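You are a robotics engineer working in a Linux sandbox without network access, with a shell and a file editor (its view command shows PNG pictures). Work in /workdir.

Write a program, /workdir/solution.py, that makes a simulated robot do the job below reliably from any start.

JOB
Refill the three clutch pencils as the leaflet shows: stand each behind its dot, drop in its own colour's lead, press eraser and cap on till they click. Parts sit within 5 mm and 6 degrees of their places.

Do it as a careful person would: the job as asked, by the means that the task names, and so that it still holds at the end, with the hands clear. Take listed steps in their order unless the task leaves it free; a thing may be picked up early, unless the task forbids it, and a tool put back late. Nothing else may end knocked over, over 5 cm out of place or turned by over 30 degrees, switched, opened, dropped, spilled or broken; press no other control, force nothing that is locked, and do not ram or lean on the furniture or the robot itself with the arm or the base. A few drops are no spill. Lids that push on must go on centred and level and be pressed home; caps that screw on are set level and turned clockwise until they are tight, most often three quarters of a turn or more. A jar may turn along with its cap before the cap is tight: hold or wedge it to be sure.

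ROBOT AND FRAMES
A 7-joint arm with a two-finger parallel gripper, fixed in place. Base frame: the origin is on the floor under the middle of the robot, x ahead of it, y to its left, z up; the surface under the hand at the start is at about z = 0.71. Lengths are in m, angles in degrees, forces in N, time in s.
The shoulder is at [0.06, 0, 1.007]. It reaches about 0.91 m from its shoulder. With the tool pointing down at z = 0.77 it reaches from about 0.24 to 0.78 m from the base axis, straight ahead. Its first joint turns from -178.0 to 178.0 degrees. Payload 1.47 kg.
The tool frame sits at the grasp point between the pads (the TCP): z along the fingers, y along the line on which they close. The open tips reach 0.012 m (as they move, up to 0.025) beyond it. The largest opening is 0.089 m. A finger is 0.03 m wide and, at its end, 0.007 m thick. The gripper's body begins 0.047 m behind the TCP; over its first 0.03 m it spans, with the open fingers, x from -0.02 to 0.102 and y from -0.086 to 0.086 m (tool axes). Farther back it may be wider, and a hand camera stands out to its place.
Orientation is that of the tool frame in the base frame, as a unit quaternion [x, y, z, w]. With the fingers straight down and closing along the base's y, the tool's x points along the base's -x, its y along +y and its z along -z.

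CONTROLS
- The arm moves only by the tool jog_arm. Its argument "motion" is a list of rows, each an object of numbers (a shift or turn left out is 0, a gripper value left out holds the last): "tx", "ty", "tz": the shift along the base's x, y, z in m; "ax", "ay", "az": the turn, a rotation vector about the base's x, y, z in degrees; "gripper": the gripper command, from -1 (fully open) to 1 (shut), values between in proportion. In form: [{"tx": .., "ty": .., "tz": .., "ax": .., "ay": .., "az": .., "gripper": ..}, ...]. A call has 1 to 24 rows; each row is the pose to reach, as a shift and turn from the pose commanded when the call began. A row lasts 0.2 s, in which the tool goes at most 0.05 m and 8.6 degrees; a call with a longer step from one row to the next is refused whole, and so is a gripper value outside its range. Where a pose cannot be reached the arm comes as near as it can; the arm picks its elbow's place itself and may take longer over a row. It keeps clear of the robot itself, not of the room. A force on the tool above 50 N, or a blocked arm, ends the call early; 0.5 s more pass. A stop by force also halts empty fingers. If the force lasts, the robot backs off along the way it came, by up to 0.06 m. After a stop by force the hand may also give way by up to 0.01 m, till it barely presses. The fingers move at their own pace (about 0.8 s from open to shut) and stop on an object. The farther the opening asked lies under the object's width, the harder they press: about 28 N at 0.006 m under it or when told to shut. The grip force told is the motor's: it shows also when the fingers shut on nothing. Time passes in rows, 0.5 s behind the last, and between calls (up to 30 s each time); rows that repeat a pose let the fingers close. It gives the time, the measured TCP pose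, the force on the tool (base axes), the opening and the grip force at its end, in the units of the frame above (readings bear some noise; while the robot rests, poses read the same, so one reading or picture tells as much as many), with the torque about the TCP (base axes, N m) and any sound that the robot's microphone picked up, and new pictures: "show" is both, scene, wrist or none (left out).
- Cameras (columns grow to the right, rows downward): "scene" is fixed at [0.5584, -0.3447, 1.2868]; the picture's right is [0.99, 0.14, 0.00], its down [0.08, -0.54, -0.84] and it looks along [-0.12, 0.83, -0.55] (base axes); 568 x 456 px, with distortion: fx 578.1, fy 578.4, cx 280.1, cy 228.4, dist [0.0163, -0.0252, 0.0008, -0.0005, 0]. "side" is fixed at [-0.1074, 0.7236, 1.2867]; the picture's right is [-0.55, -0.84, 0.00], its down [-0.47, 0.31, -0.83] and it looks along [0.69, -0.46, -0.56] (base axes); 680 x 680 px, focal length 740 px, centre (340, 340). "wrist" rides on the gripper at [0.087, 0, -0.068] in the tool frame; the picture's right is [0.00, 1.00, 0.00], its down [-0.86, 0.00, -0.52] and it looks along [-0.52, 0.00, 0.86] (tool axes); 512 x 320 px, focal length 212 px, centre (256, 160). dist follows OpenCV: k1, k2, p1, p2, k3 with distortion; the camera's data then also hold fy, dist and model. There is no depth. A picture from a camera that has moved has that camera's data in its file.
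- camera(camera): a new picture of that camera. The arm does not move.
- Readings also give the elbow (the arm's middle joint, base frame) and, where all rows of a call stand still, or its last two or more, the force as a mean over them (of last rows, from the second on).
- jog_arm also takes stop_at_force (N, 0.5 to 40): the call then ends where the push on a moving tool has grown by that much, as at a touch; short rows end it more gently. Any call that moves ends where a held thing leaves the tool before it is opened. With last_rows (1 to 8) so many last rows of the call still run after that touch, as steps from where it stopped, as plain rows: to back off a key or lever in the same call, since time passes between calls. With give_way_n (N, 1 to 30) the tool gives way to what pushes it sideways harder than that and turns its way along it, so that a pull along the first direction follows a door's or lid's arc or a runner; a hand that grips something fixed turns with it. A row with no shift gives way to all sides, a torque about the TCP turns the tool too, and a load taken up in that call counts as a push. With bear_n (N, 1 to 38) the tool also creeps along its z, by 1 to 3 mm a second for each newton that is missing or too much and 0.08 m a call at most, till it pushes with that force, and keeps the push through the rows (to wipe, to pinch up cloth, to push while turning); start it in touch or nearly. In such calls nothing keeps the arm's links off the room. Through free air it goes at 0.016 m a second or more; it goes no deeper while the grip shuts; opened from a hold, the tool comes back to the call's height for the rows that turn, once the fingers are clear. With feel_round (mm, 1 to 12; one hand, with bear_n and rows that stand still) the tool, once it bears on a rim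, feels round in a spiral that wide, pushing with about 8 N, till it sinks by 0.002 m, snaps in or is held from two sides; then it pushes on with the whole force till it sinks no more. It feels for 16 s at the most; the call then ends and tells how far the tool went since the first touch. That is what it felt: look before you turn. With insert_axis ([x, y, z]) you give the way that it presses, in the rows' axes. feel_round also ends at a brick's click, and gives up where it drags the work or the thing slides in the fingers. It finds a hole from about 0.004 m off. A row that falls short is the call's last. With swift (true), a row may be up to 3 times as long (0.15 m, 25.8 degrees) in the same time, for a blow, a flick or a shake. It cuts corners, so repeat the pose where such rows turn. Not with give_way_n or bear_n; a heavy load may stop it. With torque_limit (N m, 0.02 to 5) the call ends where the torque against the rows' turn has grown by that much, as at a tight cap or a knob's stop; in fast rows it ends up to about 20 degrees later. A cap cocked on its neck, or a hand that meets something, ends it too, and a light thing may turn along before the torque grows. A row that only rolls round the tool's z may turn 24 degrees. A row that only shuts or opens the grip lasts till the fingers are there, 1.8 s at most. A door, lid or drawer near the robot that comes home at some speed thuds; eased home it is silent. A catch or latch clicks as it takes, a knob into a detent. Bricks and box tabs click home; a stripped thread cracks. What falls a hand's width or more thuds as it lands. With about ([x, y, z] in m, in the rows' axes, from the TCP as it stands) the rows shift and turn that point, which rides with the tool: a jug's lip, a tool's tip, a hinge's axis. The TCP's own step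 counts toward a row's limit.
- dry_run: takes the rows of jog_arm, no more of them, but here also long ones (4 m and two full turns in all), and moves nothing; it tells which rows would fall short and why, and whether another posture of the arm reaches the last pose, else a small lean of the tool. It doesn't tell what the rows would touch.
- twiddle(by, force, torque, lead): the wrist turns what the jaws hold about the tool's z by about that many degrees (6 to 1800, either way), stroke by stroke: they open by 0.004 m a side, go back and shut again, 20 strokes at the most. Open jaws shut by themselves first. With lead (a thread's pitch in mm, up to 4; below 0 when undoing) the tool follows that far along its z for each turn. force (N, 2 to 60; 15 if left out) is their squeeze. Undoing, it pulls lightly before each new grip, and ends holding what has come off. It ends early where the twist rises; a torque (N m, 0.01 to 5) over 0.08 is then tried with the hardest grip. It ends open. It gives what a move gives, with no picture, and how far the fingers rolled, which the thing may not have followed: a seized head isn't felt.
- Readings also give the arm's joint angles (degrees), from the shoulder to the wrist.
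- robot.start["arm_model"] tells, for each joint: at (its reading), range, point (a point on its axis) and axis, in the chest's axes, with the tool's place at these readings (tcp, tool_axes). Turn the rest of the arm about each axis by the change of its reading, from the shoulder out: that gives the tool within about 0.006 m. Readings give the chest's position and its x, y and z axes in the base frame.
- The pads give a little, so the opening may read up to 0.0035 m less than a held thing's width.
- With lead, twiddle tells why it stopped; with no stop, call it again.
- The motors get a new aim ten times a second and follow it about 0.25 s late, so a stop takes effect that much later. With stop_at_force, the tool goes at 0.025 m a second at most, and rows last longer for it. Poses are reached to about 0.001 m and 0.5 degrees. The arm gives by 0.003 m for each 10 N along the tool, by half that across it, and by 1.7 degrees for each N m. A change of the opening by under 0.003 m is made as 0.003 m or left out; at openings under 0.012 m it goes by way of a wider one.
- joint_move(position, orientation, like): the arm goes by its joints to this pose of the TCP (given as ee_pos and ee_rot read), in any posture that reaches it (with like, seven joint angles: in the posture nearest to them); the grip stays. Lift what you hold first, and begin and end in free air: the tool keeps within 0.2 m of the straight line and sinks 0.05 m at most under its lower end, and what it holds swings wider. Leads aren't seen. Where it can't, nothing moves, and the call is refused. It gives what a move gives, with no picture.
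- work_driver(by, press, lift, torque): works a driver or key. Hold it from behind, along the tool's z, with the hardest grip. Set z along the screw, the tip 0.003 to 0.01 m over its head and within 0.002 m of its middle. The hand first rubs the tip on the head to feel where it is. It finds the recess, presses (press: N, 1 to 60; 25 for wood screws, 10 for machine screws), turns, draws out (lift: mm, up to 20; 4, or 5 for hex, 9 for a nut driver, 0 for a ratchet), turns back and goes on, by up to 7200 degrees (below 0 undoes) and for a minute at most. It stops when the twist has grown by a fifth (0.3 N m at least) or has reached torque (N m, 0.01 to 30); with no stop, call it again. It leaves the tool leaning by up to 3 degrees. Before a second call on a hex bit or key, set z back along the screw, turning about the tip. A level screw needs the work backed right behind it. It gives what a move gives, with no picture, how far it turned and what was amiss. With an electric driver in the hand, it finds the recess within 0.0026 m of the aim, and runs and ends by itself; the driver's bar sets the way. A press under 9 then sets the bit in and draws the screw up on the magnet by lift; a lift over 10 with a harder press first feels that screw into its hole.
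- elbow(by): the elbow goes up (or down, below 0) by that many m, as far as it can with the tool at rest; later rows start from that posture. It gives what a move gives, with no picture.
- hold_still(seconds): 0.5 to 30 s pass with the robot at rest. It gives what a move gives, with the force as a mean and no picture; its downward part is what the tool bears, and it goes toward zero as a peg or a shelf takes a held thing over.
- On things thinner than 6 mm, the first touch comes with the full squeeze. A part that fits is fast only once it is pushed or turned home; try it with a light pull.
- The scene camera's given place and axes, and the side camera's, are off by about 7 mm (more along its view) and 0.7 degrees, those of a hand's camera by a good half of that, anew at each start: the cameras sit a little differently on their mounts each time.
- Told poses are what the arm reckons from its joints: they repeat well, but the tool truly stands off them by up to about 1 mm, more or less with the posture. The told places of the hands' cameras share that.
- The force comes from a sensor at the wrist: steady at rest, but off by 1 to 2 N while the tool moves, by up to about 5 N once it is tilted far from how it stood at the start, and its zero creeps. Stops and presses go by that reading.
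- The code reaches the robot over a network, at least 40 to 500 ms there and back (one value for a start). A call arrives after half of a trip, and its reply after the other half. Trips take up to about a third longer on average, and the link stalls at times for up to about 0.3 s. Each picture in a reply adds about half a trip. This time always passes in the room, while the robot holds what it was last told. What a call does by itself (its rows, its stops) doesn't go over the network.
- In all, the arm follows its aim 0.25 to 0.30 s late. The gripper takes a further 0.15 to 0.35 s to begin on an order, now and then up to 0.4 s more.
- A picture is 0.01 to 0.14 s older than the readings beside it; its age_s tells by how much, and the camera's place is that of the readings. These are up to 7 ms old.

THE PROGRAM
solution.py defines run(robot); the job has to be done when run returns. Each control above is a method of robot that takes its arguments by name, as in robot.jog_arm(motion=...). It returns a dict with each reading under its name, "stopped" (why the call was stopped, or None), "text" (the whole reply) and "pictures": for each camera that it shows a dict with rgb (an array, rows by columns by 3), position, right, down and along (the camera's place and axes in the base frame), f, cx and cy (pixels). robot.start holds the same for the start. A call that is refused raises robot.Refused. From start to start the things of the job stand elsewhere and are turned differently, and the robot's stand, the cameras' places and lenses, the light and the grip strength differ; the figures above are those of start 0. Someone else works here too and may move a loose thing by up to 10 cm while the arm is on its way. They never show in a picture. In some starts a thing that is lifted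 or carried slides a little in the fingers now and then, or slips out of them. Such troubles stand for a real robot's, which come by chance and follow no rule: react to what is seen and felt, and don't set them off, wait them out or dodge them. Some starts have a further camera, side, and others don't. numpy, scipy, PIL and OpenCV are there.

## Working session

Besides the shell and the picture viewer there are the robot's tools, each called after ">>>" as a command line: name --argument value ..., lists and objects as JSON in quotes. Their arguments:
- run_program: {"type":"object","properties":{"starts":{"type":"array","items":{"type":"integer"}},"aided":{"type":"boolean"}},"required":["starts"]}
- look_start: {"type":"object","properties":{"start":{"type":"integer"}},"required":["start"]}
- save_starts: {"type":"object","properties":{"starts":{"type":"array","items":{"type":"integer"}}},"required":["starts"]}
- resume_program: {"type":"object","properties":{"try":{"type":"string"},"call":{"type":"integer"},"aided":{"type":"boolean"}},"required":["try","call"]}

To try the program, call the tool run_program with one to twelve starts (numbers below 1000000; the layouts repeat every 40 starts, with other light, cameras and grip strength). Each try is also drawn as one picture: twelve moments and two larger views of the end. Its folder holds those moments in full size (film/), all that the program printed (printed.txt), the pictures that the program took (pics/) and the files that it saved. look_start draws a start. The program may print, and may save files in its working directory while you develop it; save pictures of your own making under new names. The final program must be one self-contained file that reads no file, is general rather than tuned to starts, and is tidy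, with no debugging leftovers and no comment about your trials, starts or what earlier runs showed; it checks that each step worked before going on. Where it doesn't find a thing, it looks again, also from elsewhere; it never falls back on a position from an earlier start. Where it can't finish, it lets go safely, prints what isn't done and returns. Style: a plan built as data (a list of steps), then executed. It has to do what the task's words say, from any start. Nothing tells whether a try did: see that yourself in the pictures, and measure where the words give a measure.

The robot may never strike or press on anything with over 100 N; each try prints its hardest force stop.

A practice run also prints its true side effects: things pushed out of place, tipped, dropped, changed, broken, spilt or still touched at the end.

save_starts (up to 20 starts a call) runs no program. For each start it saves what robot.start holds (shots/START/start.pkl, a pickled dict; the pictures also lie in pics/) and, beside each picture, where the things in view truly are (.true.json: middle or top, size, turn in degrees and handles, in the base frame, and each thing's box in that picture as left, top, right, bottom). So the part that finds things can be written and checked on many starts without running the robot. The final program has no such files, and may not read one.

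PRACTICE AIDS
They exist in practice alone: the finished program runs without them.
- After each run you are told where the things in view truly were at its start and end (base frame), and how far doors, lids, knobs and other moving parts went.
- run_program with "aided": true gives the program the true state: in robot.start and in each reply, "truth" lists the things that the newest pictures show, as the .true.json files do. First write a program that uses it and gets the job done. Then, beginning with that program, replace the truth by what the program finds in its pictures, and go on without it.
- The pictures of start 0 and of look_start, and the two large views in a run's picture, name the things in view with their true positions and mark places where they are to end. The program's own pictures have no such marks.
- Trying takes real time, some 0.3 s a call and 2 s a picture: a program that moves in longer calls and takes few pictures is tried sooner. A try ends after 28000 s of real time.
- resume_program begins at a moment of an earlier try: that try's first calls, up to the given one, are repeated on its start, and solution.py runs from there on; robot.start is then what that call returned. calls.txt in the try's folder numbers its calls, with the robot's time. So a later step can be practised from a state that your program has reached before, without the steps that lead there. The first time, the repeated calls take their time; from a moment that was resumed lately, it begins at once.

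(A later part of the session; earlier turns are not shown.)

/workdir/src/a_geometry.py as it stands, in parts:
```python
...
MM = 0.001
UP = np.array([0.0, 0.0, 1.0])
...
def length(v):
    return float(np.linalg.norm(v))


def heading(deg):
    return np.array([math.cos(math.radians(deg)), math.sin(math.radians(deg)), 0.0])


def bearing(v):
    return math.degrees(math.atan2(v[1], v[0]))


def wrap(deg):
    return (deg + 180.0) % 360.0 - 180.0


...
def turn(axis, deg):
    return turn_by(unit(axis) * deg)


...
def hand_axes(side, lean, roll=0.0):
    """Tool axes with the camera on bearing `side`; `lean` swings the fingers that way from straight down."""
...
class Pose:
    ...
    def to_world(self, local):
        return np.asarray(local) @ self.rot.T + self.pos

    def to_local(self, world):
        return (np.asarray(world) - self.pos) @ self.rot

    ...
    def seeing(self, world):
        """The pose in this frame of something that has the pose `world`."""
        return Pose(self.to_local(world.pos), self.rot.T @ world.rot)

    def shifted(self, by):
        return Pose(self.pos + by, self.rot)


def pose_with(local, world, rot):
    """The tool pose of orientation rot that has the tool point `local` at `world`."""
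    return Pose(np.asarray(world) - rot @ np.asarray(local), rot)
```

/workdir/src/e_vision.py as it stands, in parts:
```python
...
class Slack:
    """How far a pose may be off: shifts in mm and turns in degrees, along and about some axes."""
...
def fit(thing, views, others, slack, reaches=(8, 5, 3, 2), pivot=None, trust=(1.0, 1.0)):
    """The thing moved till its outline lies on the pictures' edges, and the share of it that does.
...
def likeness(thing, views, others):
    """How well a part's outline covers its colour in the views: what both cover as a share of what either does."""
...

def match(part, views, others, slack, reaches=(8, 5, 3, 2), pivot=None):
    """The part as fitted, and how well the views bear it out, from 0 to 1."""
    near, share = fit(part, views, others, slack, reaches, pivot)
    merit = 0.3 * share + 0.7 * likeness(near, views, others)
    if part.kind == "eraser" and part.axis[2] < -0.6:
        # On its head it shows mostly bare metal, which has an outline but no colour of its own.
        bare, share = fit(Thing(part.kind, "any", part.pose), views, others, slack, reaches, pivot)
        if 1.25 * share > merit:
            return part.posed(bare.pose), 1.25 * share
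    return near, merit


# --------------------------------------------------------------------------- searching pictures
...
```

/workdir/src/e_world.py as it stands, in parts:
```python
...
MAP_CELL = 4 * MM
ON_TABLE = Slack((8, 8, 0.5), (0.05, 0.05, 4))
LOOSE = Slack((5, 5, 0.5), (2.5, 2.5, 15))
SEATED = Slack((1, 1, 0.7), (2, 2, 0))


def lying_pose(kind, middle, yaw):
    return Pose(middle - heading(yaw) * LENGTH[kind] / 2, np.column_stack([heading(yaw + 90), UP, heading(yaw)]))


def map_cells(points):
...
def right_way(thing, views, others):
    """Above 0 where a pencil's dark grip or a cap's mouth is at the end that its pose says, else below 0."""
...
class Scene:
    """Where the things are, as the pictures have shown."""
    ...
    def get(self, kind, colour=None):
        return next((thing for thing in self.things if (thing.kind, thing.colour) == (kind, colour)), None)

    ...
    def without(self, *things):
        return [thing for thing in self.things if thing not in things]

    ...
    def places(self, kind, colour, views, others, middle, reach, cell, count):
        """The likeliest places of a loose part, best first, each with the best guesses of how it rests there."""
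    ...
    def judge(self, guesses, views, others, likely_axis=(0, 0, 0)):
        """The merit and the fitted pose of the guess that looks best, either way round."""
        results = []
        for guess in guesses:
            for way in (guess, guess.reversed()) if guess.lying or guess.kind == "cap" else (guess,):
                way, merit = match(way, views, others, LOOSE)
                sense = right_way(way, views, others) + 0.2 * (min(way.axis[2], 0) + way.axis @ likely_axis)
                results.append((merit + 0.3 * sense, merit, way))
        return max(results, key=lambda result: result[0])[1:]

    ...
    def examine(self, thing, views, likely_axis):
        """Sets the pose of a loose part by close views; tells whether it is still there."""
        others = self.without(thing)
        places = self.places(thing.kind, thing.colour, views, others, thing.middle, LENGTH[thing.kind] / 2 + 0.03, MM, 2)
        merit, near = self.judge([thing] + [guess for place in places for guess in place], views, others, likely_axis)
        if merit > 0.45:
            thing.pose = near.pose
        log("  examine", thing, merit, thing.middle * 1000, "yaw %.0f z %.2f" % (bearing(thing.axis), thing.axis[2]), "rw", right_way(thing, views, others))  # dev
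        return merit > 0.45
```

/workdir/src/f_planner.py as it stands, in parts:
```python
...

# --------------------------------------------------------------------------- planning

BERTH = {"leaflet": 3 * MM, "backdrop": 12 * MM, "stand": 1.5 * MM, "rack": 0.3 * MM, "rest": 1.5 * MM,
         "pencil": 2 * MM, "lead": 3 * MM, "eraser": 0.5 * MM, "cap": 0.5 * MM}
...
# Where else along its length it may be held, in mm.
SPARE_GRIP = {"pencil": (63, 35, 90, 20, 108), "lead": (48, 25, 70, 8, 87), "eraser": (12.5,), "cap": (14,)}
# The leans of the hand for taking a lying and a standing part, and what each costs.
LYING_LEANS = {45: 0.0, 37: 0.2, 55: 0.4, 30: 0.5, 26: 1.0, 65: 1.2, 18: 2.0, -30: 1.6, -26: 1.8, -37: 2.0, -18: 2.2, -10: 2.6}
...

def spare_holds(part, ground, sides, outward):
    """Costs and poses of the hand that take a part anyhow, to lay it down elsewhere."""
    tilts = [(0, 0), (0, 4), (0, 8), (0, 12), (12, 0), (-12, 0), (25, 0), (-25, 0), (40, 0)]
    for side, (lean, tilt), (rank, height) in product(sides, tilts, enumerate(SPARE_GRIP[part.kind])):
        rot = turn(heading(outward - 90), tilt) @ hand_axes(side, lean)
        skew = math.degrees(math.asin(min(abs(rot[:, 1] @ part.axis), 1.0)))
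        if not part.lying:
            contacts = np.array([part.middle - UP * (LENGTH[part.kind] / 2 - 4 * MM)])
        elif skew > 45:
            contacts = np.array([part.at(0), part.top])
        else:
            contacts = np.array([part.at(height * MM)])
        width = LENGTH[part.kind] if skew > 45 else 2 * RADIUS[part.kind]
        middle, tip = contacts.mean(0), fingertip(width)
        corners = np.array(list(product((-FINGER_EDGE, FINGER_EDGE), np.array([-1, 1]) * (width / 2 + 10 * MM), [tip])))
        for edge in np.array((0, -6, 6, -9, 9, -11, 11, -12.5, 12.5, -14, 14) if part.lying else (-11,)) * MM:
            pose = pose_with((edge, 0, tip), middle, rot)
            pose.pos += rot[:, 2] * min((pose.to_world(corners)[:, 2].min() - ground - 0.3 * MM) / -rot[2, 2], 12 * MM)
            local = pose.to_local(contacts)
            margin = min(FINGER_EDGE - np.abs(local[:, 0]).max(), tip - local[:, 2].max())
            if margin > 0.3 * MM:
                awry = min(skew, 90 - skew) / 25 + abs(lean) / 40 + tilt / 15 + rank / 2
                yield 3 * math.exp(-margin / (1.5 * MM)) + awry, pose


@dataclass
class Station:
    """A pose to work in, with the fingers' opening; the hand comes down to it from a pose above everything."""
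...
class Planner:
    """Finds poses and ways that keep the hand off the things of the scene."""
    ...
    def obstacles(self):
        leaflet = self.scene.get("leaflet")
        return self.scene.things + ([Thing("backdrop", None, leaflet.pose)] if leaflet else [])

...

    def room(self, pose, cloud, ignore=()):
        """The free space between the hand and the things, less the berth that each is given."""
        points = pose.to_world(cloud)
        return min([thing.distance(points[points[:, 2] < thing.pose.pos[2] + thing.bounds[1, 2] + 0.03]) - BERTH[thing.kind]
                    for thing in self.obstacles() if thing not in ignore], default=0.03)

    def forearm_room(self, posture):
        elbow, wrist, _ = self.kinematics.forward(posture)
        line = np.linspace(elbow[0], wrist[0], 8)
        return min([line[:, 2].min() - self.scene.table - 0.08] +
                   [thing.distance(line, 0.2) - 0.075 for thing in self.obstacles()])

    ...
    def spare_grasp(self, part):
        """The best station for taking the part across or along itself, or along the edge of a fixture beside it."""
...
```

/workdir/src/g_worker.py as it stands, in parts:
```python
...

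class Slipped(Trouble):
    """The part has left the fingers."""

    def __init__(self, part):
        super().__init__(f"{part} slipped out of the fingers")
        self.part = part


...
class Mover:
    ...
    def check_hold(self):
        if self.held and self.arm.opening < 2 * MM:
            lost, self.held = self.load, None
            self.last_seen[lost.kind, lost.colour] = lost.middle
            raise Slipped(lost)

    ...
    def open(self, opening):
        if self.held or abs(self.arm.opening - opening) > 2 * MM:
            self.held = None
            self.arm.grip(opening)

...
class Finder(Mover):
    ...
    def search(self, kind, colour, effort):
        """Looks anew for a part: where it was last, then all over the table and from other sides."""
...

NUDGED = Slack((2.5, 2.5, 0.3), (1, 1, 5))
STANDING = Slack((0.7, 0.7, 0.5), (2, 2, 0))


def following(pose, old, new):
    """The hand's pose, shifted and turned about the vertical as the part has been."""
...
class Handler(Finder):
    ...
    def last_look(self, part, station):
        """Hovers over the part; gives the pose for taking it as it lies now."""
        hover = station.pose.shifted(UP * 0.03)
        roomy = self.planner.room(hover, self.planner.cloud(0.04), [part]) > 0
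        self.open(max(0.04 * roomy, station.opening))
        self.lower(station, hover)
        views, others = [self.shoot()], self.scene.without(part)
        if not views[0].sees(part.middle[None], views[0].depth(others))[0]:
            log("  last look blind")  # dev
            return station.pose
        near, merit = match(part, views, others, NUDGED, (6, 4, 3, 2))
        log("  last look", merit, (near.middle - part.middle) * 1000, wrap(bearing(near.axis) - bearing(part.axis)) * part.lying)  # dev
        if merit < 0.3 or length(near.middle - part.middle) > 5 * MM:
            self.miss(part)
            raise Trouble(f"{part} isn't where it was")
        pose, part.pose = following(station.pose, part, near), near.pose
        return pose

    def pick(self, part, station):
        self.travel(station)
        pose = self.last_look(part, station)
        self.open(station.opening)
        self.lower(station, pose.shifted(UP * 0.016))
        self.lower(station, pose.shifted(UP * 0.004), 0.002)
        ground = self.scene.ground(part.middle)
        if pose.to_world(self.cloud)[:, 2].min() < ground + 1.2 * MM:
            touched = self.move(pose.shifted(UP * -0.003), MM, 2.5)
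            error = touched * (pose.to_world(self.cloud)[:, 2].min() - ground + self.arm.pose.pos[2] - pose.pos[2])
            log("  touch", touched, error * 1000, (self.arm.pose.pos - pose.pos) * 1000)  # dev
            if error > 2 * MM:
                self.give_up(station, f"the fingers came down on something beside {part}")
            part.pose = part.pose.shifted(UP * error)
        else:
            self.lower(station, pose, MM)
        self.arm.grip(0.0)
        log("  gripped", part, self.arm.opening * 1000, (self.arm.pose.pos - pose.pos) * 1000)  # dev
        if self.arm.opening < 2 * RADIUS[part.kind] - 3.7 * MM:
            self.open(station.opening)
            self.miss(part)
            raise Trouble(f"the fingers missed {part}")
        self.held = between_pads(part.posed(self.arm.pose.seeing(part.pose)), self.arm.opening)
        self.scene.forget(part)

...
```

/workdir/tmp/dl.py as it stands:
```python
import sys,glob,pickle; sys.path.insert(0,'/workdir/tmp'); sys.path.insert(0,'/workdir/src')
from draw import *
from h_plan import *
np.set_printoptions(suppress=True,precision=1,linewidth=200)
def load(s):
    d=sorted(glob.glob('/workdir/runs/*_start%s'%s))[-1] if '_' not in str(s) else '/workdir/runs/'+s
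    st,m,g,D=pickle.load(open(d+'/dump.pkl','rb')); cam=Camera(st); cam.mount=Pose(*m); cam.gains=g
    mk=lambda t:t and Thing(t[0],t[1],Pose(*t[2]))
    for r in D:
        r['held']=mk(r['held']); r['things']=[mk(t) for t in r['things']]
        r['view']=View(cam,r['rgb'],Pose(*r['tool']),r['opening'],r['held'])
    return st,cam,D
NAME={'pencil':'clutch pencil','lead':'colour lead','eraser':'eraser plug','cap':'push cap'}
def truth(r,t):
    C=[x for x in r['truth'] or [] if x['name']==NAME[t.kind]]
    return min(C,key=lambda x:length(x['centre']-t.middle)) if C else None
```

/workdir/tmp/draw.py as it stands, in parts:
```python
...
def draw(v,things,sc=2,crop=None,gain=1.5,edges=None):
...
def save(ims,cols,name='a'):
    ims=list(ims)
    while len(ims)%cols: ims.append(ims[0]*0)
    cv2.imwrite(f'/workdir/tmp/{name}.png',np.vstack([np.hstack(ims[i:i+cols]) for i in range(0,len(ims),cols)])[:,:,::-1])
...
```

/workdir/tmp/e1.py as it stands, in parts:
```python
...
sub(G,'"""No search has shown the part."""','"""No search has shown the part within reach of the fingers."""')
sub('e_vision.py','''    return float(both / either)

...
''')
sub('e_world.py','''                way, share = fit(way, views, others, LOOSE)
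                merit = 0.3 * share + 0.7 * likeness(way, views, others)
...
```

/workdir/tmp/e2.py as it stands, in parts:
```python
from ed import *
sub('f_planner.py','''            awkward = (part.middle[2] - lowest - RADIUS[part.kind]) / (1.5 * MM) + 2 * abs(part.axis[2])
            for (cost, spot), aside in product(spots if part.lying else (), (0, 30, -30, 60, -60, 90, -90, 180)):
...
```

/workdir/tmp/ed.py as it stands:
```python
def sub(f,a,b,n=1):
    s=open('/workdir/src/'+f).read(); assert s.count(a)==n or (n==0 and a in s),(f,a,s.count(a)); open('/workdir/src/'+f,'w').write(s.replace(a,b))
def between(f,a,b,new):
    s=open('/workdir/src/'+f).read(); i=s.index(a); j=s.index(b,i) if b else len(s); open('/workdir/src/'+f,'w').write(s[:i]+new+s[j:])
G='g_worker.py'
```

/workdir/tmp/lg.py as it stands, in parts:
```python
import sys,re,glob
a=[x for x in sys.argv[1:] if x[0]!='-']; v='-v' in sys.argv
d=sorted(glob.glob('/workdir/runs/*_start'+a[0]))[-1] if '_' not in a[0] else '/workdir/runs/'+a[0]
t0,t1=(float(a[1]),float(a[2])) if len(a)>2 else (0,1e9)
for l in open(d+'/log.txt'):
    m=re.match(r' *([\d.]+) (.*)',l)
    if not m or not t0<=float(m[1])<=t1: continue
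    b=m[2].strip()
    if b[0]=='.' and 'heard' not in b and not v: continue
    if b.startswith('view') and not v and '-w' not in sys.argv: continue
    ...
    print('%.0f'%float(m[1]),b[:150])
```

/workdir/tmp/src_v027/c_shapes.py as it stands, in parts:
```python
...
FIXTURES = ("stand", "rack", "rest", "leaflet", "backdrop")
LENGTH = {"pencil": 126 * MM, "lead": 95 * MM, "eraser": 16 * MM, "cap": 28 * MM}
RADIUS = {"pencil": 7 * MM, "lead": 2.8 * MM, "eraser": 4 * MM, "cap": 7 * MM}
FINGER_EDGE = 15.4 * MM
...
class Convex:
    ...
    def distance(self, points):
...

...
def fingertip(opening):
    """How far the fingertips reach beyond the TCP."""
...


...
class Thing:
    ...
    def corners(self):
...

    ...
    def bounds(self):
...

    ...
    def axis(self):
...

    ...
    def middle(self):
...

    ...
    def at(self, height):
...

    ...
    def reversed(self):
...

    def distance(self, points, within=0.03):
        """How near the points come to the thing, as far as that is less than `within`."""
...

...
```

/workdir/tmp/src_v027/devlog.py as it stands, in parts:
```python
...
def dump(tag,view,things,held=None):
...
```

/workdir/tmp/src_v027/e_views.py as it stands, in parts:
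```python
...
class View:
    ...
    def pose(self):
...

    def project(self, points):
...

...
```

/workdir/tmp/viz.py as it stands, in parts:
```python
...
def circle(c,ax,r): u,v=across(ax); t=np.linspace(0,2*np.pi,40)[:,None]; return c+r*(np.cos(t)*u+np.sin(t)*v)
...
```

```bash
cd /workdir; python3 tmp/lg.py 123 -w | sed -n '/STEP press an eraser into right/,$p' | grep -v "view" | cut -c1-170 | head -50
```

```text
584 STEP press an eraser into right pencil cpu 22
610 examine eraser 0.57 [512. 197. 713.7] yaw 20 z 0.00 rw 0.00
610 grasp eraser None
610 search eraser None 0
627 loose eraser None 0.70 [622. 324. 714.] z0 0.39 [974. 328. 714.] z-0 0.32 [323. 611. 714.] z-0 0.34 [975. 322. 714.] z0
652 examine eraser 0.57 [512. 197.2 713.7] yaw 19 z 0.00 rw 0.00
652 grasp eraser None
676 examine eraser 0.74 [621.6 323.9 714.2] yaw 14 z -0.03 rw 0.00
676 grasp eraser None
676 search eraser None 1
689 refused it found no way there; nothing moved [ 40.8 -40.8 32.3 149.3 43.4 31.5 -31.7] [-19.6 -41.2 32.7 149.3 43.9 31.8 -32. ]
694 refused it found no way there; nothing moved [ -5.9 -40.5 31.2 149.5 41.9 31. -30.5] [-19.6 -41.2 32.7 149.3 43.9 31.8 -32. ]
769 loose eraser None 0.41 [ 98. 926. 714.] z-0 0.35 [1017. 76. 714.] z0
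793 examine eraser 0.59 [512.2 197.6 713.7] yaw 17 z -0.00 rw 0.00
793 grasp eraser None
817 examine eraser 0.72 [621.7 323.8 714.1] yaw 16 z -0.03 rw 0.00
817 grasp eraser ('spare', 'lean -96', 13, array([ -3., 42., 48., 81., -33., 67., -148.]))
836 last look 0.72 [2.3 0.8 0. ] 0.41
842 ! 411 {'stopped in row 4': "force on tool changed by as much as was asked; commanded pose now lies on row's line, as far along as tool got"} STOP F [-
842 touch True 4.15 [0.2 0.4 3.9]
842 TROUBLE fingers came down on something beside eraser
846 STEP press an eraser into right pencil cpu 41
867 examine eraser 0.51 [512.2 197.6 713.7] yaw 17 z -0.00 rw 0.00
867 grasp eraser None
892 examine eraser 0.76 [621.6 323.7 713.8] yaw 15 z -0.05 rw 0.00
892 grasp eraser None
921 examine eraser 0.26 [ 98.3 925.8 713.7] yaw 150 z -0.00 rw 0.00
921 search eraser None 0
946 loose eraser None 0.44 [289. 740. 714.] z-0 0.40 [ 64. 763. 714.] z0 0.31 [250. 704. 714.] z0 0.51 [154. 708. 718.] z-1 0.44 [ 88. 760. 714.] z-0 0.39
973 examine eraser 0.60 [513.2 197.9 713.7] yaw 17 z -0.00 rw 0.00
973 grasp eraser None
997 examine eraser 0.76 [621.7 323.8 714.1] yaw 16 z -0.06 rw 0.00
997 grasp eraser None
1029 examine eraser 0.23 [154.4 707.6 717.6] yaw 54 z -1.00 rw 0.00
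1055 examine eraser 0.25 [289.3 739.8 713.7] yaw -172 z -0.00 rw 0.00
1082 examine eraser 0.00 [ 87.7 759.6 713.7] yaw 178 z -0.00 rw 0.00
1108 examine eraser 0.00 [ 64.2 763.3 713.7] yaw -9 z 0.00 rw 0.00
1108 search eraser None 1
1118 refused it found no way there; nothing moved [ 40.8 -41.1 32.3 149.3 43.4 31.8 -31.5] [-19.6 -41.2 32.7 149.3 43.9 31.8 -32. ]
1123 refused it found no way there; nothing moved [ -5.7 -40.5 30.9 149.5 41.8 31.2 -30.4] [-19.6 -41.2 32.7 149.3 43.9 31.8 -32. ]
1197 loose eraser None 0.34 [1015. 83. 714.] z-0 0.63 [626. 325. 718.] z-1 0.34 [682. 119. 725.] z-0
1222 examine eraser 0.53 [513.4 197.9 713.7] yaw -163 z 0.00 rw 0.00
1222 grasp eraser None
1247 examine eraser 0.63 [622.2 324.1 714.8] yaw 21 z -0.03 rw 0.00
1247 grasp eraser None
1272 examine eraser 0.58 [615.3 355. 717.7] yaw 67 z -1.00 rw 0.00
1272 grasp eraser None
1272 search eraser None 2
1282 refused it found no way there; nothing moved [ -2.8 -40.6 31.4 149.6 42.4 30.6 -30.8] [-34.6 -41.2 32.7 149.3 43.9 31.8 -32. ]
1283 refused it found no way there; nothing moved [ -6.9 -40. 29.9 149.9 40.3 29.7 -29.2] [-15.5 -40.9 31.9 149.5 43. 31.1 -31.3]
```

```bash
cd /workdir && python3 tmp/lg.py 125 -w | sed -n '/STEP press an eraser into left/,/STEP press an eraser into right/p' | grep -v "view" | sed -e "s/{'stopped in row [0-9]*': \"force on tool.*STOP/force/" | cut -c1-170 | head -90
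```

```text
515 STEP press an eraser into left pencil cpu 16
539 examine eraser 0.82 [607.6 361.7 714.6] yaw 152 z -0.01 rw 0.00
539 grasp eraser ('fitting', 'lean -65', 22, array([ 43., 31., -3., 87., -28., 55., 84.]))
554 last look 0.71 [ 0.1 0. -0. ] 2.63
561 ! 275 force F [ 
561 touch True 0.22 [-0.8 0.5 0.1]
562 ! 276 {'stopped in row 1': 'force on tool passed its limit at 50 N (readings are from after stop); commanded pose is now measured one', 'stopped': 'st
562 gripped eraser 7.70 [-1. 0.5 0.2]
562 low way 1 1 45.03
564 setting [ 68. 39. -5. 79. -48. 103. -50.] side 120
564 hover 0 12.00
573 ! 281 {'heard': 'thud', 'stopped in row 2': 'held thing left tool; commanded pose is now measured one', 'stopped': 'stopped in row 2: held thing left 
574 ! 282 {'heard': 'thud, thud'} F [-0.3 -0.1 0. ] p [463.3 367.2 925.4] op 0.0
585 TROUBLE eraser isn't on pencil
586 STEP press an eraser into left pencil cpu 17
612 examine eraser 0.53 [706.7 330.9 716.9] yaw -28 z -1.00 rw 0.00
612 grasp eraser ('spare', 'lean -168', 22, array([ 26., 50., 1., 55., 3., 63., -20.]))
627 last look 0.37 [-2.7 0.7 0. ] 0.00
634 ! 307 force F [-
634 touch True 0.20 [0.3 0.1 0.1]
635 gripped eraser 16.80 [0.3 0.1 0.2]
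635 park at [406.3 460.4 735. ]
635 low way 25 42 90.03
640 ! 310 {'stopped in row 7': 'held thing left tool; commanded pose is now measured one', 'stopped': 'stopped in row 7: held thing left tool; commanded p
642 TROUBLE eraser slipped out of fingers
644 STEP press an eraser into left pencil cpu 19
644 search eraser None 0
659 loose eraser None 0.77 [608. 352. 718.] z-1 0.62 [1024. 528. 718.] z-1 0.47 [927. 432. 718.] z-1 0.33 [941. 435. 714.] z-0 0.33 [ 517. -115. 714.] z0 
683 examine eraser 0.66 [610.1 347.8 714.1] yaw 106 z 0.02 rw 0.00
683 grasp eraser ('fitting', 'lean -59', 16, array([ 46., 58., -8., 41., -20., 95., 116.]))
698 last look 0.66 [-0.5 1. -0. ] -0.89
705 ! 340 force F [-
705 touch True 0.16 [-0.6 0. 0.1]
707 gripped eraser 7.90 [-0.6 0. 0.1]
707 low way 2 2 25.03
709 setting [ 67. 37. -5. 81. -44. 98. -50.] side 120
709 hover 0 20.00
714 ! 346 {'heard': 'thud', 'stopped': 'held thing left tool; commanded pose is now measured o'} STOP F [-0.4 -0.7 0.4] p [593.6 359.4 912.8] op 0.0
716 TROUBLE eraser slipped out of fingers
716 STEP press an eraser into left pencil cpu 21
755 examine eraser 0.39 [927.2 431.6 717.9] yaw 156 z -1.00 rw 0.00
755 search eraser None 0
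778 loose eraser None 0.58 [579. 445. 714.] z0 0.38 [792. 671. 718.] z-1 0.49 [1014. 216. 718.] z-1 0.39 [800. 690. 718.] z-1
803 examine eraser 0.75 [580.2 443.7 714.4] yaw -54 z 0.00 rw 0.00
803 grasp eraser ('fitting', 'lean -60', 22, array([ 29., 51., 3., 55., 28., 79., -102.]))
816 last look 0.66 [-0.1 0.1 -0. ] -0.35
823 ! 384 force F [-
823 touch True 0.09 [-0.2 0.3 -0. ]
824 gripped eraser 7.90 [-0.3 0.3 -0.1]
824 low way 0 0 []
824 setting [ 67. 37. -5. 81. -45. 99. -50.] side 120
824 hover 0 12.00
838 in hand 0.54 tip [ 0.1 0. -0.6] lean 0.05
838 base 0.87 moved [-0.3 0.5 0.6] off hole [-0.5 0.9 81.9]
844 ! 396 {'heard': 'snap'} F [0.1 0.2 0.6] p [455.3 364.2 859.3] op 7.9
844 tap 0 0 depth 5.66 off [-0. 0.4]
844 released at depth 5.66
845 STEP press an eraser into right pencil cpu 51
```

```bash
cd /workdir && cat > tmp/slides.py <<'E'
import glob,re
for d in sorted(glob.glob('/workdir/runs/02[1-9]_start*')):
    L=open(d+'/log.txt').read().splitlines()
    if any('DEVDROP' in l for l in L): continue
    out=[];k='';lean=''
    for l in L:
        m=re.search(r'gripped the (?:\w+ )?(pencil|lead|eraser|cap) ([\d.]+)',l)
        if m: k=m[1][0]
        m=re.search(r"grasp .*(fitting|spare).*lean (-?\d+)",l)
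        if m: lean=m[1][0]+m[2]
        m=re.search(r'in hand (\S+) tip \[(.*?)\] lean (\S+)',l)
        if m:
            t=[float(x) for x in m[2].split()]
            if abs(t[2])>1.8 or abs(float(m[3]))>4 or abs(t[0])>3: out.append('%s(%s) x%.0f z%.1f l%.0f'%(k,lean,t[0],t[2],float(m[3])))
        if 'held thing left' in l: out.append('OUT:%s(%s)'%(k,lean))
    print(d[-3:],' | '.join(out))
E
python3 tmp/slides.py
```

```text
t87 OUT:e(s105)
t88 
t89 
t90 
t91 OUT:e(f62)
t92 OUT:e(s87)
100 
101 
102 
t97 p(f-53) x0 z1.9 l0 | l(f15) x2 z-2.3 l2
t98 
t99 l(f15) x3 z-3.1 l3
103 OUT:e(f-53)
104 
105 c(f15) x0 z-2.0 l2
106 
107 l(f15) x3 z-2.4 l3
108 
109 
110 
111 OUT:e(f-0)
112 OUT:c(f16)
113 
114 
115 
116 
117 
118 l(f15) x2 z-2.6 l2
119 p(f72) x4 z-1.9 l3 | OUT:e(s-0)
120 
121 
152 OUT:e(f-64)
153 
122 p(f-60) x-0 z2.8 l-0 | OUT:e(f60)
123 
124 OUT:c(f80)
125 OUT:e(f-65) | OUT:e(s-168) | OUT:e(f-59)
126 p(f-53) x0 z2.5 l0
131 
132 l(f15) x2 z-2.0 l2
133 
134 
135 
136 
```

```bash
cd /workdir && grep -A3 -B3 "passed its limit" runs/029_start125/log.txt | sed -e 's/{.*}//' | cut -c1-200; for s in 122 124; do python3 tmp/lg.py $s -v | grep -B8 -m1 "held thing left" | sed -e 's/{.*STOP//' | cut -c1-120; python3 tmp/lg.py $s -v | grep -A40 -m1 "held thing left" | grep -E "loose|examine" | head -2| cut -c1-120; done; cat > tmp/t125.py <<'E'
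from dl import *
st,cam,D=load(125)
ii=[i for i,r in enumerate(D) if 590<r['time']<628]
print(ii)
p=np.array([.707,.330,.714])
ims=[draw(D[i]['view'],[],sc=6,crop=(p,150)) for i in ii]
sc=Scene(); sc.things=D[ii[0]]['things']; sc.table=sc.get('stand').pose.pos[2]
t=min([t for t in sc.things if t.kind=='eraser'],key=lambda t:length(t.middle-p)); print(t.middle*1000,t.axis)
views=[D[i]['view'] for i in ii[:2]]; others=sc.without(t)
for pl in [[t]]+sc.places('eraser',None,views,others,t.middle,.038,MM,2):
    for g in pl:
        for w in (g,g.reversed()) if g.lying else (g,):
            n,m=match(w,views,others,LOOSE); print(w.middle*1000,bearing(w.axis).__round__(),w.axis[2],'->',n.middle*1000,round(bearing(n.axis)),round(m,2), fit(w,views,others,LOOSE)[1],likeness(n,views,others))
ims+=[draw(D[i]['view'],sc.things,sc=6,crop=(p,150)) for i in ii]
st,cam,D=load(123)
for t0,t1,p in((584,611,(.512,.197,.7137)),(653,677,(.622,.324,.714))):
  ii=[i for i,r in enumerate(D) if t0<r['time']<t1]
  ims+=[draw(D[i]['view'],D[i]['things'],sc=3,crop=(np.array(p),150)) for i in ii]
save(ims,3)
E
cd tmp; python3 t125.py
```

```text
 559.3       . 274   F [0.1 0.1 0.4] p [598.5 365.9 742.8] op 22.1
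 561.2       ! 275  STOP F [ 0.  -0.1  0.4] p [598.7 366.1 739.4] op 22.1
 561.2   touch True 0.22 [-0.8  0.5  0.1]
 562.5       ! 276  STOP F [-0.6 -0.2  1.1] p [598.5 366.1 739.5] op 7.7
 562.5   gripped the eraser 7.70 [-1.   0.5  0.2]
 562.5   low way 1 1 45.03
 564.1       . 277   F [-0.2  0.1  0.4] p [598.5 365.7 783.8] op 7.7
648 . 314 F [-0.3 0.6 -0.1] p [448.7 422.6 875.5] op 7.3
649 . 315 F [-0.2 0.7 -0.4] p [448.5 422.9 875.8] op 7.3
649 view 50 aim call 315
652 . 316 F [-0.3 0.7 0.1] p [449.2 465.7 875.4] op 7.3
653 . 317 F [-0.2 1.2 -0.5] p [448.6 466.6 875.2] op 7.3
653 view 51 aim call 317
653 in hand 0.49 tip [-0.3 0.1 0.5] lean -0.54
653 base 0.54 moved [-0. -0.3 -0.2] off hole [ 0.2 0.4 80.7]
654 ! 318 {'stopped in row 1': 'held thing left tool; commanded pose is now measured one', 'stopped': 'stopped in row 1:
681 examine eraser 0.78 [736.6 219.8 714.1] yaw -135 z -0.01 rw 0.00
1005 hover 100.00 12.00
1007 . 485 F [ 0.2 0.2 -0.3] p [442.6 157.5 812.5] op 13.6
1008 . 486 F [ 0. 0.6 -0.2] p [440.5 157. 911.5] op 13.6
1010 . 487 F [-0.1 0.2 -0.2] p [386.2 238.3 931.4] op 13.6
1012 . 488 F [ 0. 0.7 -0.7] p [320.4 302.9 925.9] op 13.6
1016 . 489 F [ 0.1 0.4 -0.7] p [272.5 392.9 926.1] op 13.6
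1017 . 490 F [ 0.2 0.5 -0.7] p [272.6 392.6 926.3] op 13.6
1017 view 75 aim call 490
1018 ! 491 {'heard': 'thud', 'stopped in row 1': 'held thing left tool; commanded pose is now measured one', 'stopped': 
1037 loose cap green 0.84 [282. 475. 717.] z-0
1060 examine green cap 0.85 [282.4 474.8 716.6] yaw 130 z 0.01 rw 0.78
[49, 50, 51]
[703.8 332.7 717.9] [ 0. -0. -1.]
[703.8 332.7 717.9] -21 -0.9999006449247486 -> [706.7 330.9 716.9] -28 0.53 0.3886622961916396 0.4140378466349012
[705.8 329.7 714. ] 120 0.0 -> [707.2 329.8 714.2] 117 0.46 0.5010600032062397 0.43545434002277084
[705.8 329.7 714. ] -60 -0.0 -> [705.5 333.  714.8] -50 0.37 0.3307021974046318 0.38714933328561063
[706.8 328.7 718. ] 0 -1.0 -> [706.8 330.7 717.1] -151 0.51 0.4364853218250386 0.41899407778600434Traceback (most recent call last):
  File "/workdir/tmp/lg.py", line 12, in <module>
    print('%.0f'%float(m[1]),b[:150])
    ~~~~~^^^^^^^^^^^^^^^^^^^^^^^^^^^^
BrokenPipeError: [Errno 32] Broken pipe
Traceback (most recent call last):
  File "/workdir/tmp/lg.py", line 12, in <module>
    print('%.0f'%float(m[1]),b[:150])
    ~~~~~^^^^^^^^^^^^^^^^^^^^^^^^^^^^
BrokenPipeError: [Errno 32] Broken pipe
Exception ignored on flushing sys.stdout:
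BrokenPipeError: [Errno 32] Broken pipe
```

View /workdir/tmp/a.png

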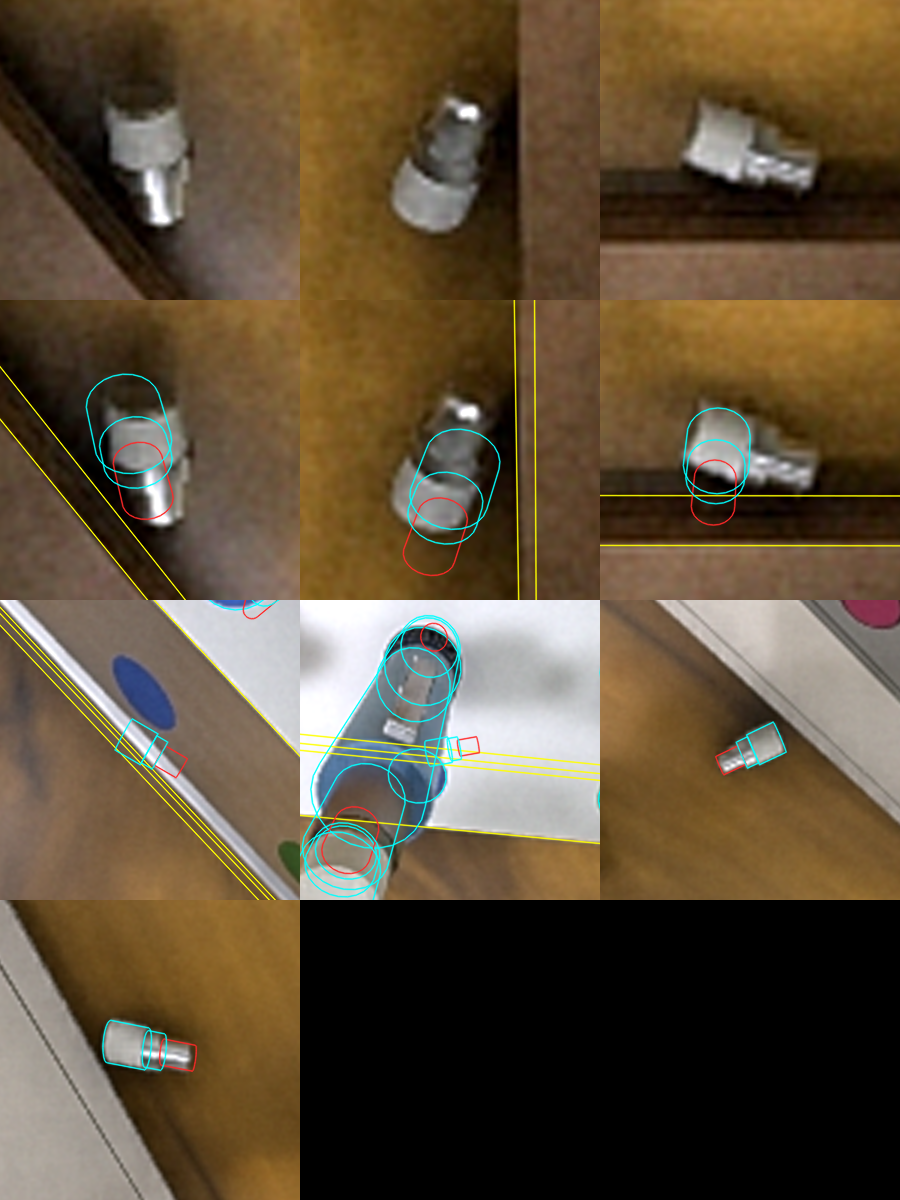

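```bash
cd /workdir/tmp && cat > leaf.py <<'E'
from dl import *
import json
np.set_printoptions(precision=2)
for d in sorted(glob.glob('/workdir/runs/02[89]_start*')):
    s=int(d[-3:]); st,m,g,D=pickle.load(open(d+'/dump.pkl','rb'))
    T={}
    for f in glob.glob(f'/workdir/shots/{s%40}/pics/*.true.json'):
        for t in json.load(open(f)): T[t['name']]=t
    lf=[t for t in D[-1]['things'] if t[0]=='leaflet'][0]; P=Pose(*lf[2]); t=T.get('pencil leaflet')
    if t: print(s,P.to_local(np.array(t['centre']))*1000,round(bearing(P.rot[:,0]),2),[v for k,v in t.items() if 'turn' in k or 'yaw' in k], t.get('size'))
E
python3 leaf.py; cat > cover.py <<'E'
from dl import *
import time
rng=np.random.default_rng(1)
RUNS=sys.argv[1:] or ['123','125','131','134']
res={}
for s in RUNS:
    st,cam,D=load(s)
    r=[r for r in D if sum(t.kind=='pencil' and not t.lying for t in r['things'])==3 and not any(t.kind=='lead' for t in r['things'])][0]
    sc=Scene(); base=[t for t in r['things'] if t.kind not in('eraser',)]; sc.things=base; sc.table=sc.get('stand').pose.pos[2]
    pl=Planner(st,cam,sc)
    for fx in ('leaflet','stand','rack','rest'):
      F=sc.get(fx)
      for kind in ('eraser','cap'):
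        n=0
        while n<6:
            b=F.bounds; side=2 if fx=='leaflet' else rng.integers(4); ax=side//2; sg=-1 if side%2==0 else 1
            p=rng.uniform(b[0]*.9,b[1]*.9); p[ax]=b[(sg+1)//2][ax]+sg*.02; p[2]=RADIUS[kind]
            out=F.pose.rot[:,ax]*sg
            yaw=bearing(out)+90+(rng.choice([0,180])+rng.normal(0,5) if n%2 else rng.uniform(0,360))
            t=Thing(kind,'pink' if kind=='cap' else None,lying_pose(kind,F.pose.to_world(p),yaw))
            dense=np.vstack([np.linspace(t.corners[:-24],t.corners[24:],6).reshape(-1,3),t.corners]) if 0 else t.corners
            for _ in range(40):
                d=F.distance(t.pose.to_world(dense))
                if d<.0004: break
                t.pose=t.pose.shifted(-out*max(d*.9,.0002))
            if min(o.distance(t.pose.to_world(dense)) for o in base if o is not F)<.001 or length(t.middle[:2]-(.06,0))>.78: continue
            n+=1; sc.things=base+[t]; t0=time.time(); g=pl.spare_grasp(t)
            res.setdefault((fx,kind,'along' if n%2==0 else 'any'),[]).append((bool(g),time.time()-t0))
            if not g and os.environ.get('W'): print(s,fx,kind,'side',side,F.pose.to_local(t.middle)*1000,round(wrap(yaw-bearing(out))))
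for k,v in res.items(): print(k,sum(x[0] for x in v),'/',len(v),'t %.1f max %.1f'%(np.mean([x[1] for x in v]),max(x[1] for x in v)))
E
python3 cover.py
```

```text
('leaflet', 'eraser', 'any') 5 / 12 t 1.9 max 2.4
('leaflet', 'eraser', 'along') 0 / 12 t 2.3 max 2.8
('leaflet', 'cap', 'any') 11 / 12 t 2.6 max 3.7
('leaflet', 'cap', 'along') 12 / 12 t 3.3 max 3.9
('stand', 'eraser', 'any') 7 / 12 t 3.2 max 4.7
('stand', 'eraser', 'along') 3 / 12 t 5.1 max 6.5
('stand', 'cap', 'any') 10 / 12 t 4.3 max 6.3
('stand', 'cap', 'along') 11 / 12 t 5.8 max 6.7
('rack', 'eraser', 'any') 12 / 12 t 2.3 max 3.7
('rack', 'eraser', 'along') 12 / 12 t 3.7 max 5.1
('rack', 'cap', 'any') 12 / 12 t 1.9 max 3.4
('rack', 'cap', 'along') 12 / 12 t 1.1 max 4.2
('rest', 'eraser', 'any') 9 / 12 t 1.4 max 2.2
('rest', 'eraser', 'along') 12 / 12 t 1.9 max 3.0
('rest', 'cap', 'any') 12 / 12 t 1.2 max 2.7
('rest', 'cap', 'along') 12 / 12 t 1.2 max 2.9Traceback (most recent call last):
  File "/workdir/tmp/leaf.py", line 8, in <module>
    for t in json.load(open(f)): T[t['name']]=t
                                   ~^^^^^^^^
TypeError: string indices must be integers, not 'str'
```

```bash
cd /workdir/tmp && python3 -c "
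import json;d=json.load(open('/workdir/shots/3/pics/000_scene.true.json'));print(type(d),list(d)[:5]);print([t for t in d['things'] if 'leaf' in t['name']])"; sed -i "s/for t in json.load(open(f)):/for t in json.load(open(f))['things']:/" leaf.py; python3 leaf.py
```

```text
<class 'dict'> ['time_s', 'things']
[{'name': 'pencil leaflet', 'centre': [0.638, 0.472, 0.843], 'size': [0.42, 0.193, 0.265], 'yaw': -50.0, 'tilt': 0, 'foot_top_z': [0.71, 0.975], 'box': [247, 31, 518, 283]}]
121 [  0.21  -1.73 132.87] -55.61 [-56.0] [0.42, 0.193, 0.265]
152 [ -0.61  -1.09 132.17] -41.83 [-42.0] [0.42, 0.193, 0.265]
123 [  0.61  -0.84 133.19] -49.68 [-50.0] [0.42, 0.193, 0.265]
131 [  0.8   -0.65 133.45] -43.21 [-43.0] [0.42, 0.193, 0.265]
132 [ -0.3   -0.89 132.74] -48.41 [-48.0] [0.42, 0.193, 0.265]
```

```bash
cd /workdir/tmp && cat > e4.py <<'E'
from ed import *
between('f_planner.py','def spare_holds(','@dataclass','''def spare_holds(part, ground, sides, outward):
    """Costs and poses of the hand that take a part anyhow, to lay it down elsewhere."""
    for side, (lean, tilt), (rank, height) in product(sides, SPARE_SLANTS, enumerate(SPARE_GRIP[part.kind])):
        rot = turn(heading(outward - 90), tilt) @ hand_axes(side, lean)
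        skew = math.degrees(math.asin(min(abs(rot[:, 1] @ part.axis), 1.0)))
        if rank and (skew > 45 or not part.lying):
            continue
        if not part.lying:
            contacts = np.array([part.middle - UP * (LENGTH[part.kind] / 2 - 4 * MM)])
        elif skew > 45:
            contacts = np.array([part.at(0), part.top])
        else:
            contacts = np.array([part.at(height * MM)])
        width = LENGTH[part.kind] if skew > 45 else 2 * RADIUS[part.kind]
        middle, tip = contacts.mean(0), fingertip(width)
        corners = np.array(list(product((-FINGER_EDGE, FINGER_EDGE), np.array([-1, 1]) * (width / 2 + 10 * MM), [tip])))
        for edge in np.array(SPARE_EDGES if part.lying else (-11,)) * MM:
            pose = pose_with((edge, 0, tip), middle, rot)
            pose.pos += rot[:, 2] * min((pose.to_world(corners)[:, 2].min() - ground - 0.3 * MM) / -rot[2, 2], 12 * MM)
            local = pose.to_local(contacts)
            margin = min(FINGER_EDGE - np.abs(local[:, 0]).max(), tip - local[:, 2].max())
            if margin > (-1.2 if skew > 45 else 0.3) * MM:
                awry = min(skew, 90 - skew) / 25 + abs(lean) / 40 + tilt / 15 + rank * (0.5 if height > 16 else 1.0)
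                yield 3 * math.exp(-margin / (1.5 * MM)) + awry, pose


'''.replace("rank * (0.5 if height > 16 else 1.0)","rank * 0.7"))
sub('f_planner.py','''"eraser": (12.5,), "cap": (14,)}
''','''"eraser": (12.5, 7.5, 3), "cap": (14, 5, 22)}
# How far from the middle of the pads it may then sit, in mm; and the hand's leans and its tilts away from the arm.
SPARE_EDGES = (0, -6, 6, -9, 9, -11, 11, -12.5, 12.5, -14, 14, -15, 15, -16, 16)
SPARE_SLANTS = [(0, 4), (0, 8), (0, 12)] + [(lean, 0) for lean in (0, 5, -5, 9, -9, 12, -12, 25, -25, 40)]
''')
sub(G,'''        if self.arm.opening < 2 * RADIUS[part.kind] - 3.7 * MM:''','''        if self.arm.opening < EMPTY:''')
sub(G,'''self.arm.opening < 2 * MM:
            lost''','''self.arm.opening < EMPTY:
            lost''')
sub(G,'''class Slipped(Trouble):''','''EMPTY = 2 * MM


class Slipped(Trouble):''')
E
python3 e4.py; sed -i 's/if d<.0004: break/d-=.0013*(fx=="leaflet")\n                if d<.0004: break/' cover.py; W=1 python3 cover.py
```

```text
Still running in the background as job /tmp/bash_jobs.1000/9f5950f4f223 (pid 8596).
```

```bash
cat /tmp/bash_jobs.1000/9f5950f4f223/stdout /tmp/bash_jobs.1000/9f5950f4f223/stderr; ps aux | grep cover | head -3
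```

```text
agent     8822  0.0  0.0   4320  2648 ?        S    10:47   0:00 grep cover
```

```bash
kill -- -$(cat /tmp/bash_jobs.1000/9f5950f4f223/pid); cd /workdir/tmp && cat > e5.py <<'E'
from ed import *
between('e_vision.py','def match(','# ------','''def match(part, views, others, slack, reaches=(8, 5, 3, 2), pivot=None):
    """The part as fitted, and how well the views bear it out, from 0 to 1."""
    near, share = fit(part, views, others, slack, reaches, pivot)
    return near, 0.3 * share + 0.7 * likeness(near, views, others)


def shows_bare(part, views, others, least):
    """Whether an eraser shows by that share of its outline; where only its metal is lit it has no colour of its own."""
    return part.kind == "eraser" and fit(Thing(part.kind, "any", part.pose), views, others, SEATED, (3, 2))[1] > least


''')
sub('e_world.py','''ON_TABLE = Slack((8, 8, 0.5), (0.05, 0.05, 4))
LOOSE = Slack((5, 5, 0.5), (2.5, 2.5, 15))
SEATED = Slack((1, 1, 0.7), (2, 2, 0))
''','')
sub('e_vision.py','''@dataclass
class Edges:''','''ON_TABLE = Slack((8, 8, 0.5), (0.05, 0.05, 4))
LOOSE = Slack((5, 5, 0.5), (2.5, 2.5, 15))
NUDGED = Slack((2.5, 2.5, 0.3), (1, 1, 5))
SEATED = Slack((1, 1, 0.7), (2, 2, 0))
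STANDING = Slack((0.7, 0.7, 0.5), (2, 2, 0))


@dataclass
class Edges:''')
sub(G,'''NUDGED = Slack((2.5, 2.5, 0.3), (1, 1, 5))
STANDING = Slack((0.7, 0.7, 0.5), (2, 2, 0))


''','')
sub(G,'''        if merit < 0.3 or length(near.middle - part.middle) > 5 * MM:''','''        if length(near.middle - part.middle) > 5 * MM or not (merit > 0.3 or shows_bare(near, views, others, 0.3)):''')
sub('e_world.py','''        if merit > 0.45:
            thing.pose = near.pose
''','''        there = merit > 0.45 or merit > 0.25 and shows_bare(near, views, others, 0.4)
        if there:
            thing.pose = near.pose
''')
sub('e_world.py','''        return merit > 0.45''','''        return there''')
sub('e_world.py','''                sense = right_way(way, views, others)''','''                merit *= all(other.distance(way.pose.to_world(way.corners)) > -1.5 * MM
                             for other in others if other.kind in ("stand", "leaflet", "pencil"))
                sense = right_way(way, views, others)''')
sub('e_world.py','''"""The merit and the fitted pose of the guess that looks best, either way round."""''','''"""The merit and the fitted pose of the guess that looks best, either way round; none for one sunk in a solid."""''')
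between('f_planner.py','    def room(','    def forearm_room(','''    def room(self, pose, cloud, ignore=()):
        """The free space between the hand and the things, less the berth that each is given; below 0 where there is none."""
        points, free = pose.to_world(cloud), 0.03
        for thing in sorted(self.obstacles(), key=lambda thing: length(thing.middle - pose.pos)):
            if free >= 0 and thing not in ignore:
                low = points[points[:, 2] < thing.pose.pos[2] + thing.bounds[1, 2] + 0.03]
                free = min(free, thing.distance(low) - BERTH[thing.kind])
        return free

''')
E
python3 e5.py; grep -n "def obstacles" -A3 ../src/f_planner.py; cat > prof.py <<'E'
from dl import *
import cProfile,pstats
st,cam,D=load(123)
r=[r for r in D if r['time']>680][0]
sc=Scene(); sc.things=r['things']; sc.table=sc.get('stand').pose.pos[2]; pl=Planner(st,cam,sc)
for p in ((.622,.324,.714),(.512,.197,.714)):
    t=min(sc.things,key=lambda t:length(t.middle-p)); print(t,t.middle*1000,[ (str(o),round(o.distance(t.pose.to_world(t.corners))*1000,1)) for o in sc.things if o.kind in FIXTURES])
    pr=cProfile.Profile(); pr.enable(); g=pl.spare_grasp(t); pr.disable()
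    print(g and (g.opening,g.pose.seeing(t.pose).pos*1000,g.pose.seeing(t.pose).rot[:,2]))
    pstats.Stats(pr).sort_stats('cumtime').print_stats(9)
E
python3 prof.py | grep -v "^$" | cut -c1-150
```

```text
105:    def obstacles(self):
106-        leaflet = self.scene.get("leaflet")
107-        return self.scene.things + ([Thing("backdrop", None, leaflet.pose)] if leaflet else [])
108-
the eraser [621.6 323.9 714.2] [('the stand', 30.0), ('the leaflet', np.float64(4.9)), ('the rack', 30.0), ('the rest', 30.0)]
(np.float64(0.021999992540864495), array([-9.5, -0. , 20.3]), array([-1., -0.,  0.]))
         1576783 function calls (1574416 primitive calls) in 4.811 seconds
   Ordered by: cumulative time
   List reduced from 214 to 9 due to restriction <9>
   ncalls  tottime  percall  cumtime  percall filename:lineno(function)
        1    0.000    0.000    4.813    4.813 /workdir/src/f_planner.py:248(spare_grasp)
   1275/1    0.007    0.000    4.812    4.812 /workdir/src/f_planner.py:25(cheapest)
     1274    0.002    0.000    4.696    0.004 /workdir/src/f_planner.py:259(<lambda>)
     1274    0.014    0.000    4.694    0.004 /workdir/src/f_planner.py:225(grasp)
     3813    0.007    0.000    4.590    0.001 /workdir/src/f_planner.py:229(<lambda>)
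     3813    0.016    0.000    4.559    0.001 /workdir/src/f_planner.py:136(station)
     3813    0.678    0.000    4.067    0.001 /workdir/src/f_planner.py:114(room)
    12205    0.969    0.000    2.710    0.000 /workdir/src/c_shapes.py:157(distance)
    27033    0.015    0.000    1.371    0.000 {built-in method builtins.min}
the eraser [512.  197.2 713.7] [('the stand', np.float64(-6.4)), ('the leaflet', 30.0), ('the rack', 30.0), ('the rest', 30.0)]
None
         105499 function calls (104563 primitive calls) in 0.098 seconds
   Ordered by: cumulative time
   List reduced from 81 to 9 due to restriction <9>
   ncalls  tottime  percall  cumtime  percall filename:lineno(function)
        1    0.000    0.000    0.098    0.098 /workdir/src/f_planner.py:248(spare_grasp)
        1    0.000    0.000    0.097    0.097 /workdir/src/f_planner.py:25(cheapest)
    937/1    0.000    0.000    0.097    0.097 {built-in method builtins.sorted}
        1    0.022    0.022    0.097    0.097 /workdir/src/f_planner.py:61(spare_holds)
      312    0.002    0.000    0.020    0.000 /workdir/src/a_geometry.py:61(hand_axes)
     9903    0.012    0.000    0.012    0.000 {method 'reduce' of 'numpy.ufunc' objects}
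     6244    0.002    0.000    0.011    0.000 {method 'max' of 'numpy.ndarray' objects}
     3120    0.008    0.000    0.010    0.000 /workdir/src/a_geometry.py:93(pose_with)
```

```bash
cd /workdir/tmp && cat > t123.py <<'E'
from dl import *
st,cam,D=load(123)
ims=[]
p=np.array((.622,.324,.714))
for i,r in enumerate(D):
  if 653<r['time']<677 or 830<r['time']<837 or 800<r['time']<818:
    v=r['view']; lf=[t for t in r['things'] if t.kind=='leaflet'][0]; x=lf.pose.to_local(p)[0]
    im=draw(v,[],sc=6,gain=1.1)
    for y,c in ((-96,(255,0,0)),(-100,(0,255,0))):
        for dx in np.arange(-.03,.031,.003):
            uv=(v.project(lf.pose.to_world((x+dx,y*MM,0)))+.5)*6
            cv2.circle(im,tuple(map(int,uv)),2,c,-1)
    c=np.rint((v.project(p)+.5)*6).astype(int); R=200
    ims.append(cv2.copyMakeBorder(im,R,R,R,R,0)[c[1]:c[1]+2*R,c[0]:c[0]+2*R].copy()); print(i,lf.pose.to_local(v.pose.pos)*1000-[x*1000,-96,0])
save(ims,3)
E
python3 t123.py
```

```text
58 [-51.6   8.9 158.5]
59 [ 56.  -67.2 115.9]
77 [-50.2  10.7 157.5]
78 [ 50.6 -37.7 158.1]
79 [ -38.5 -106.   121.3]
```

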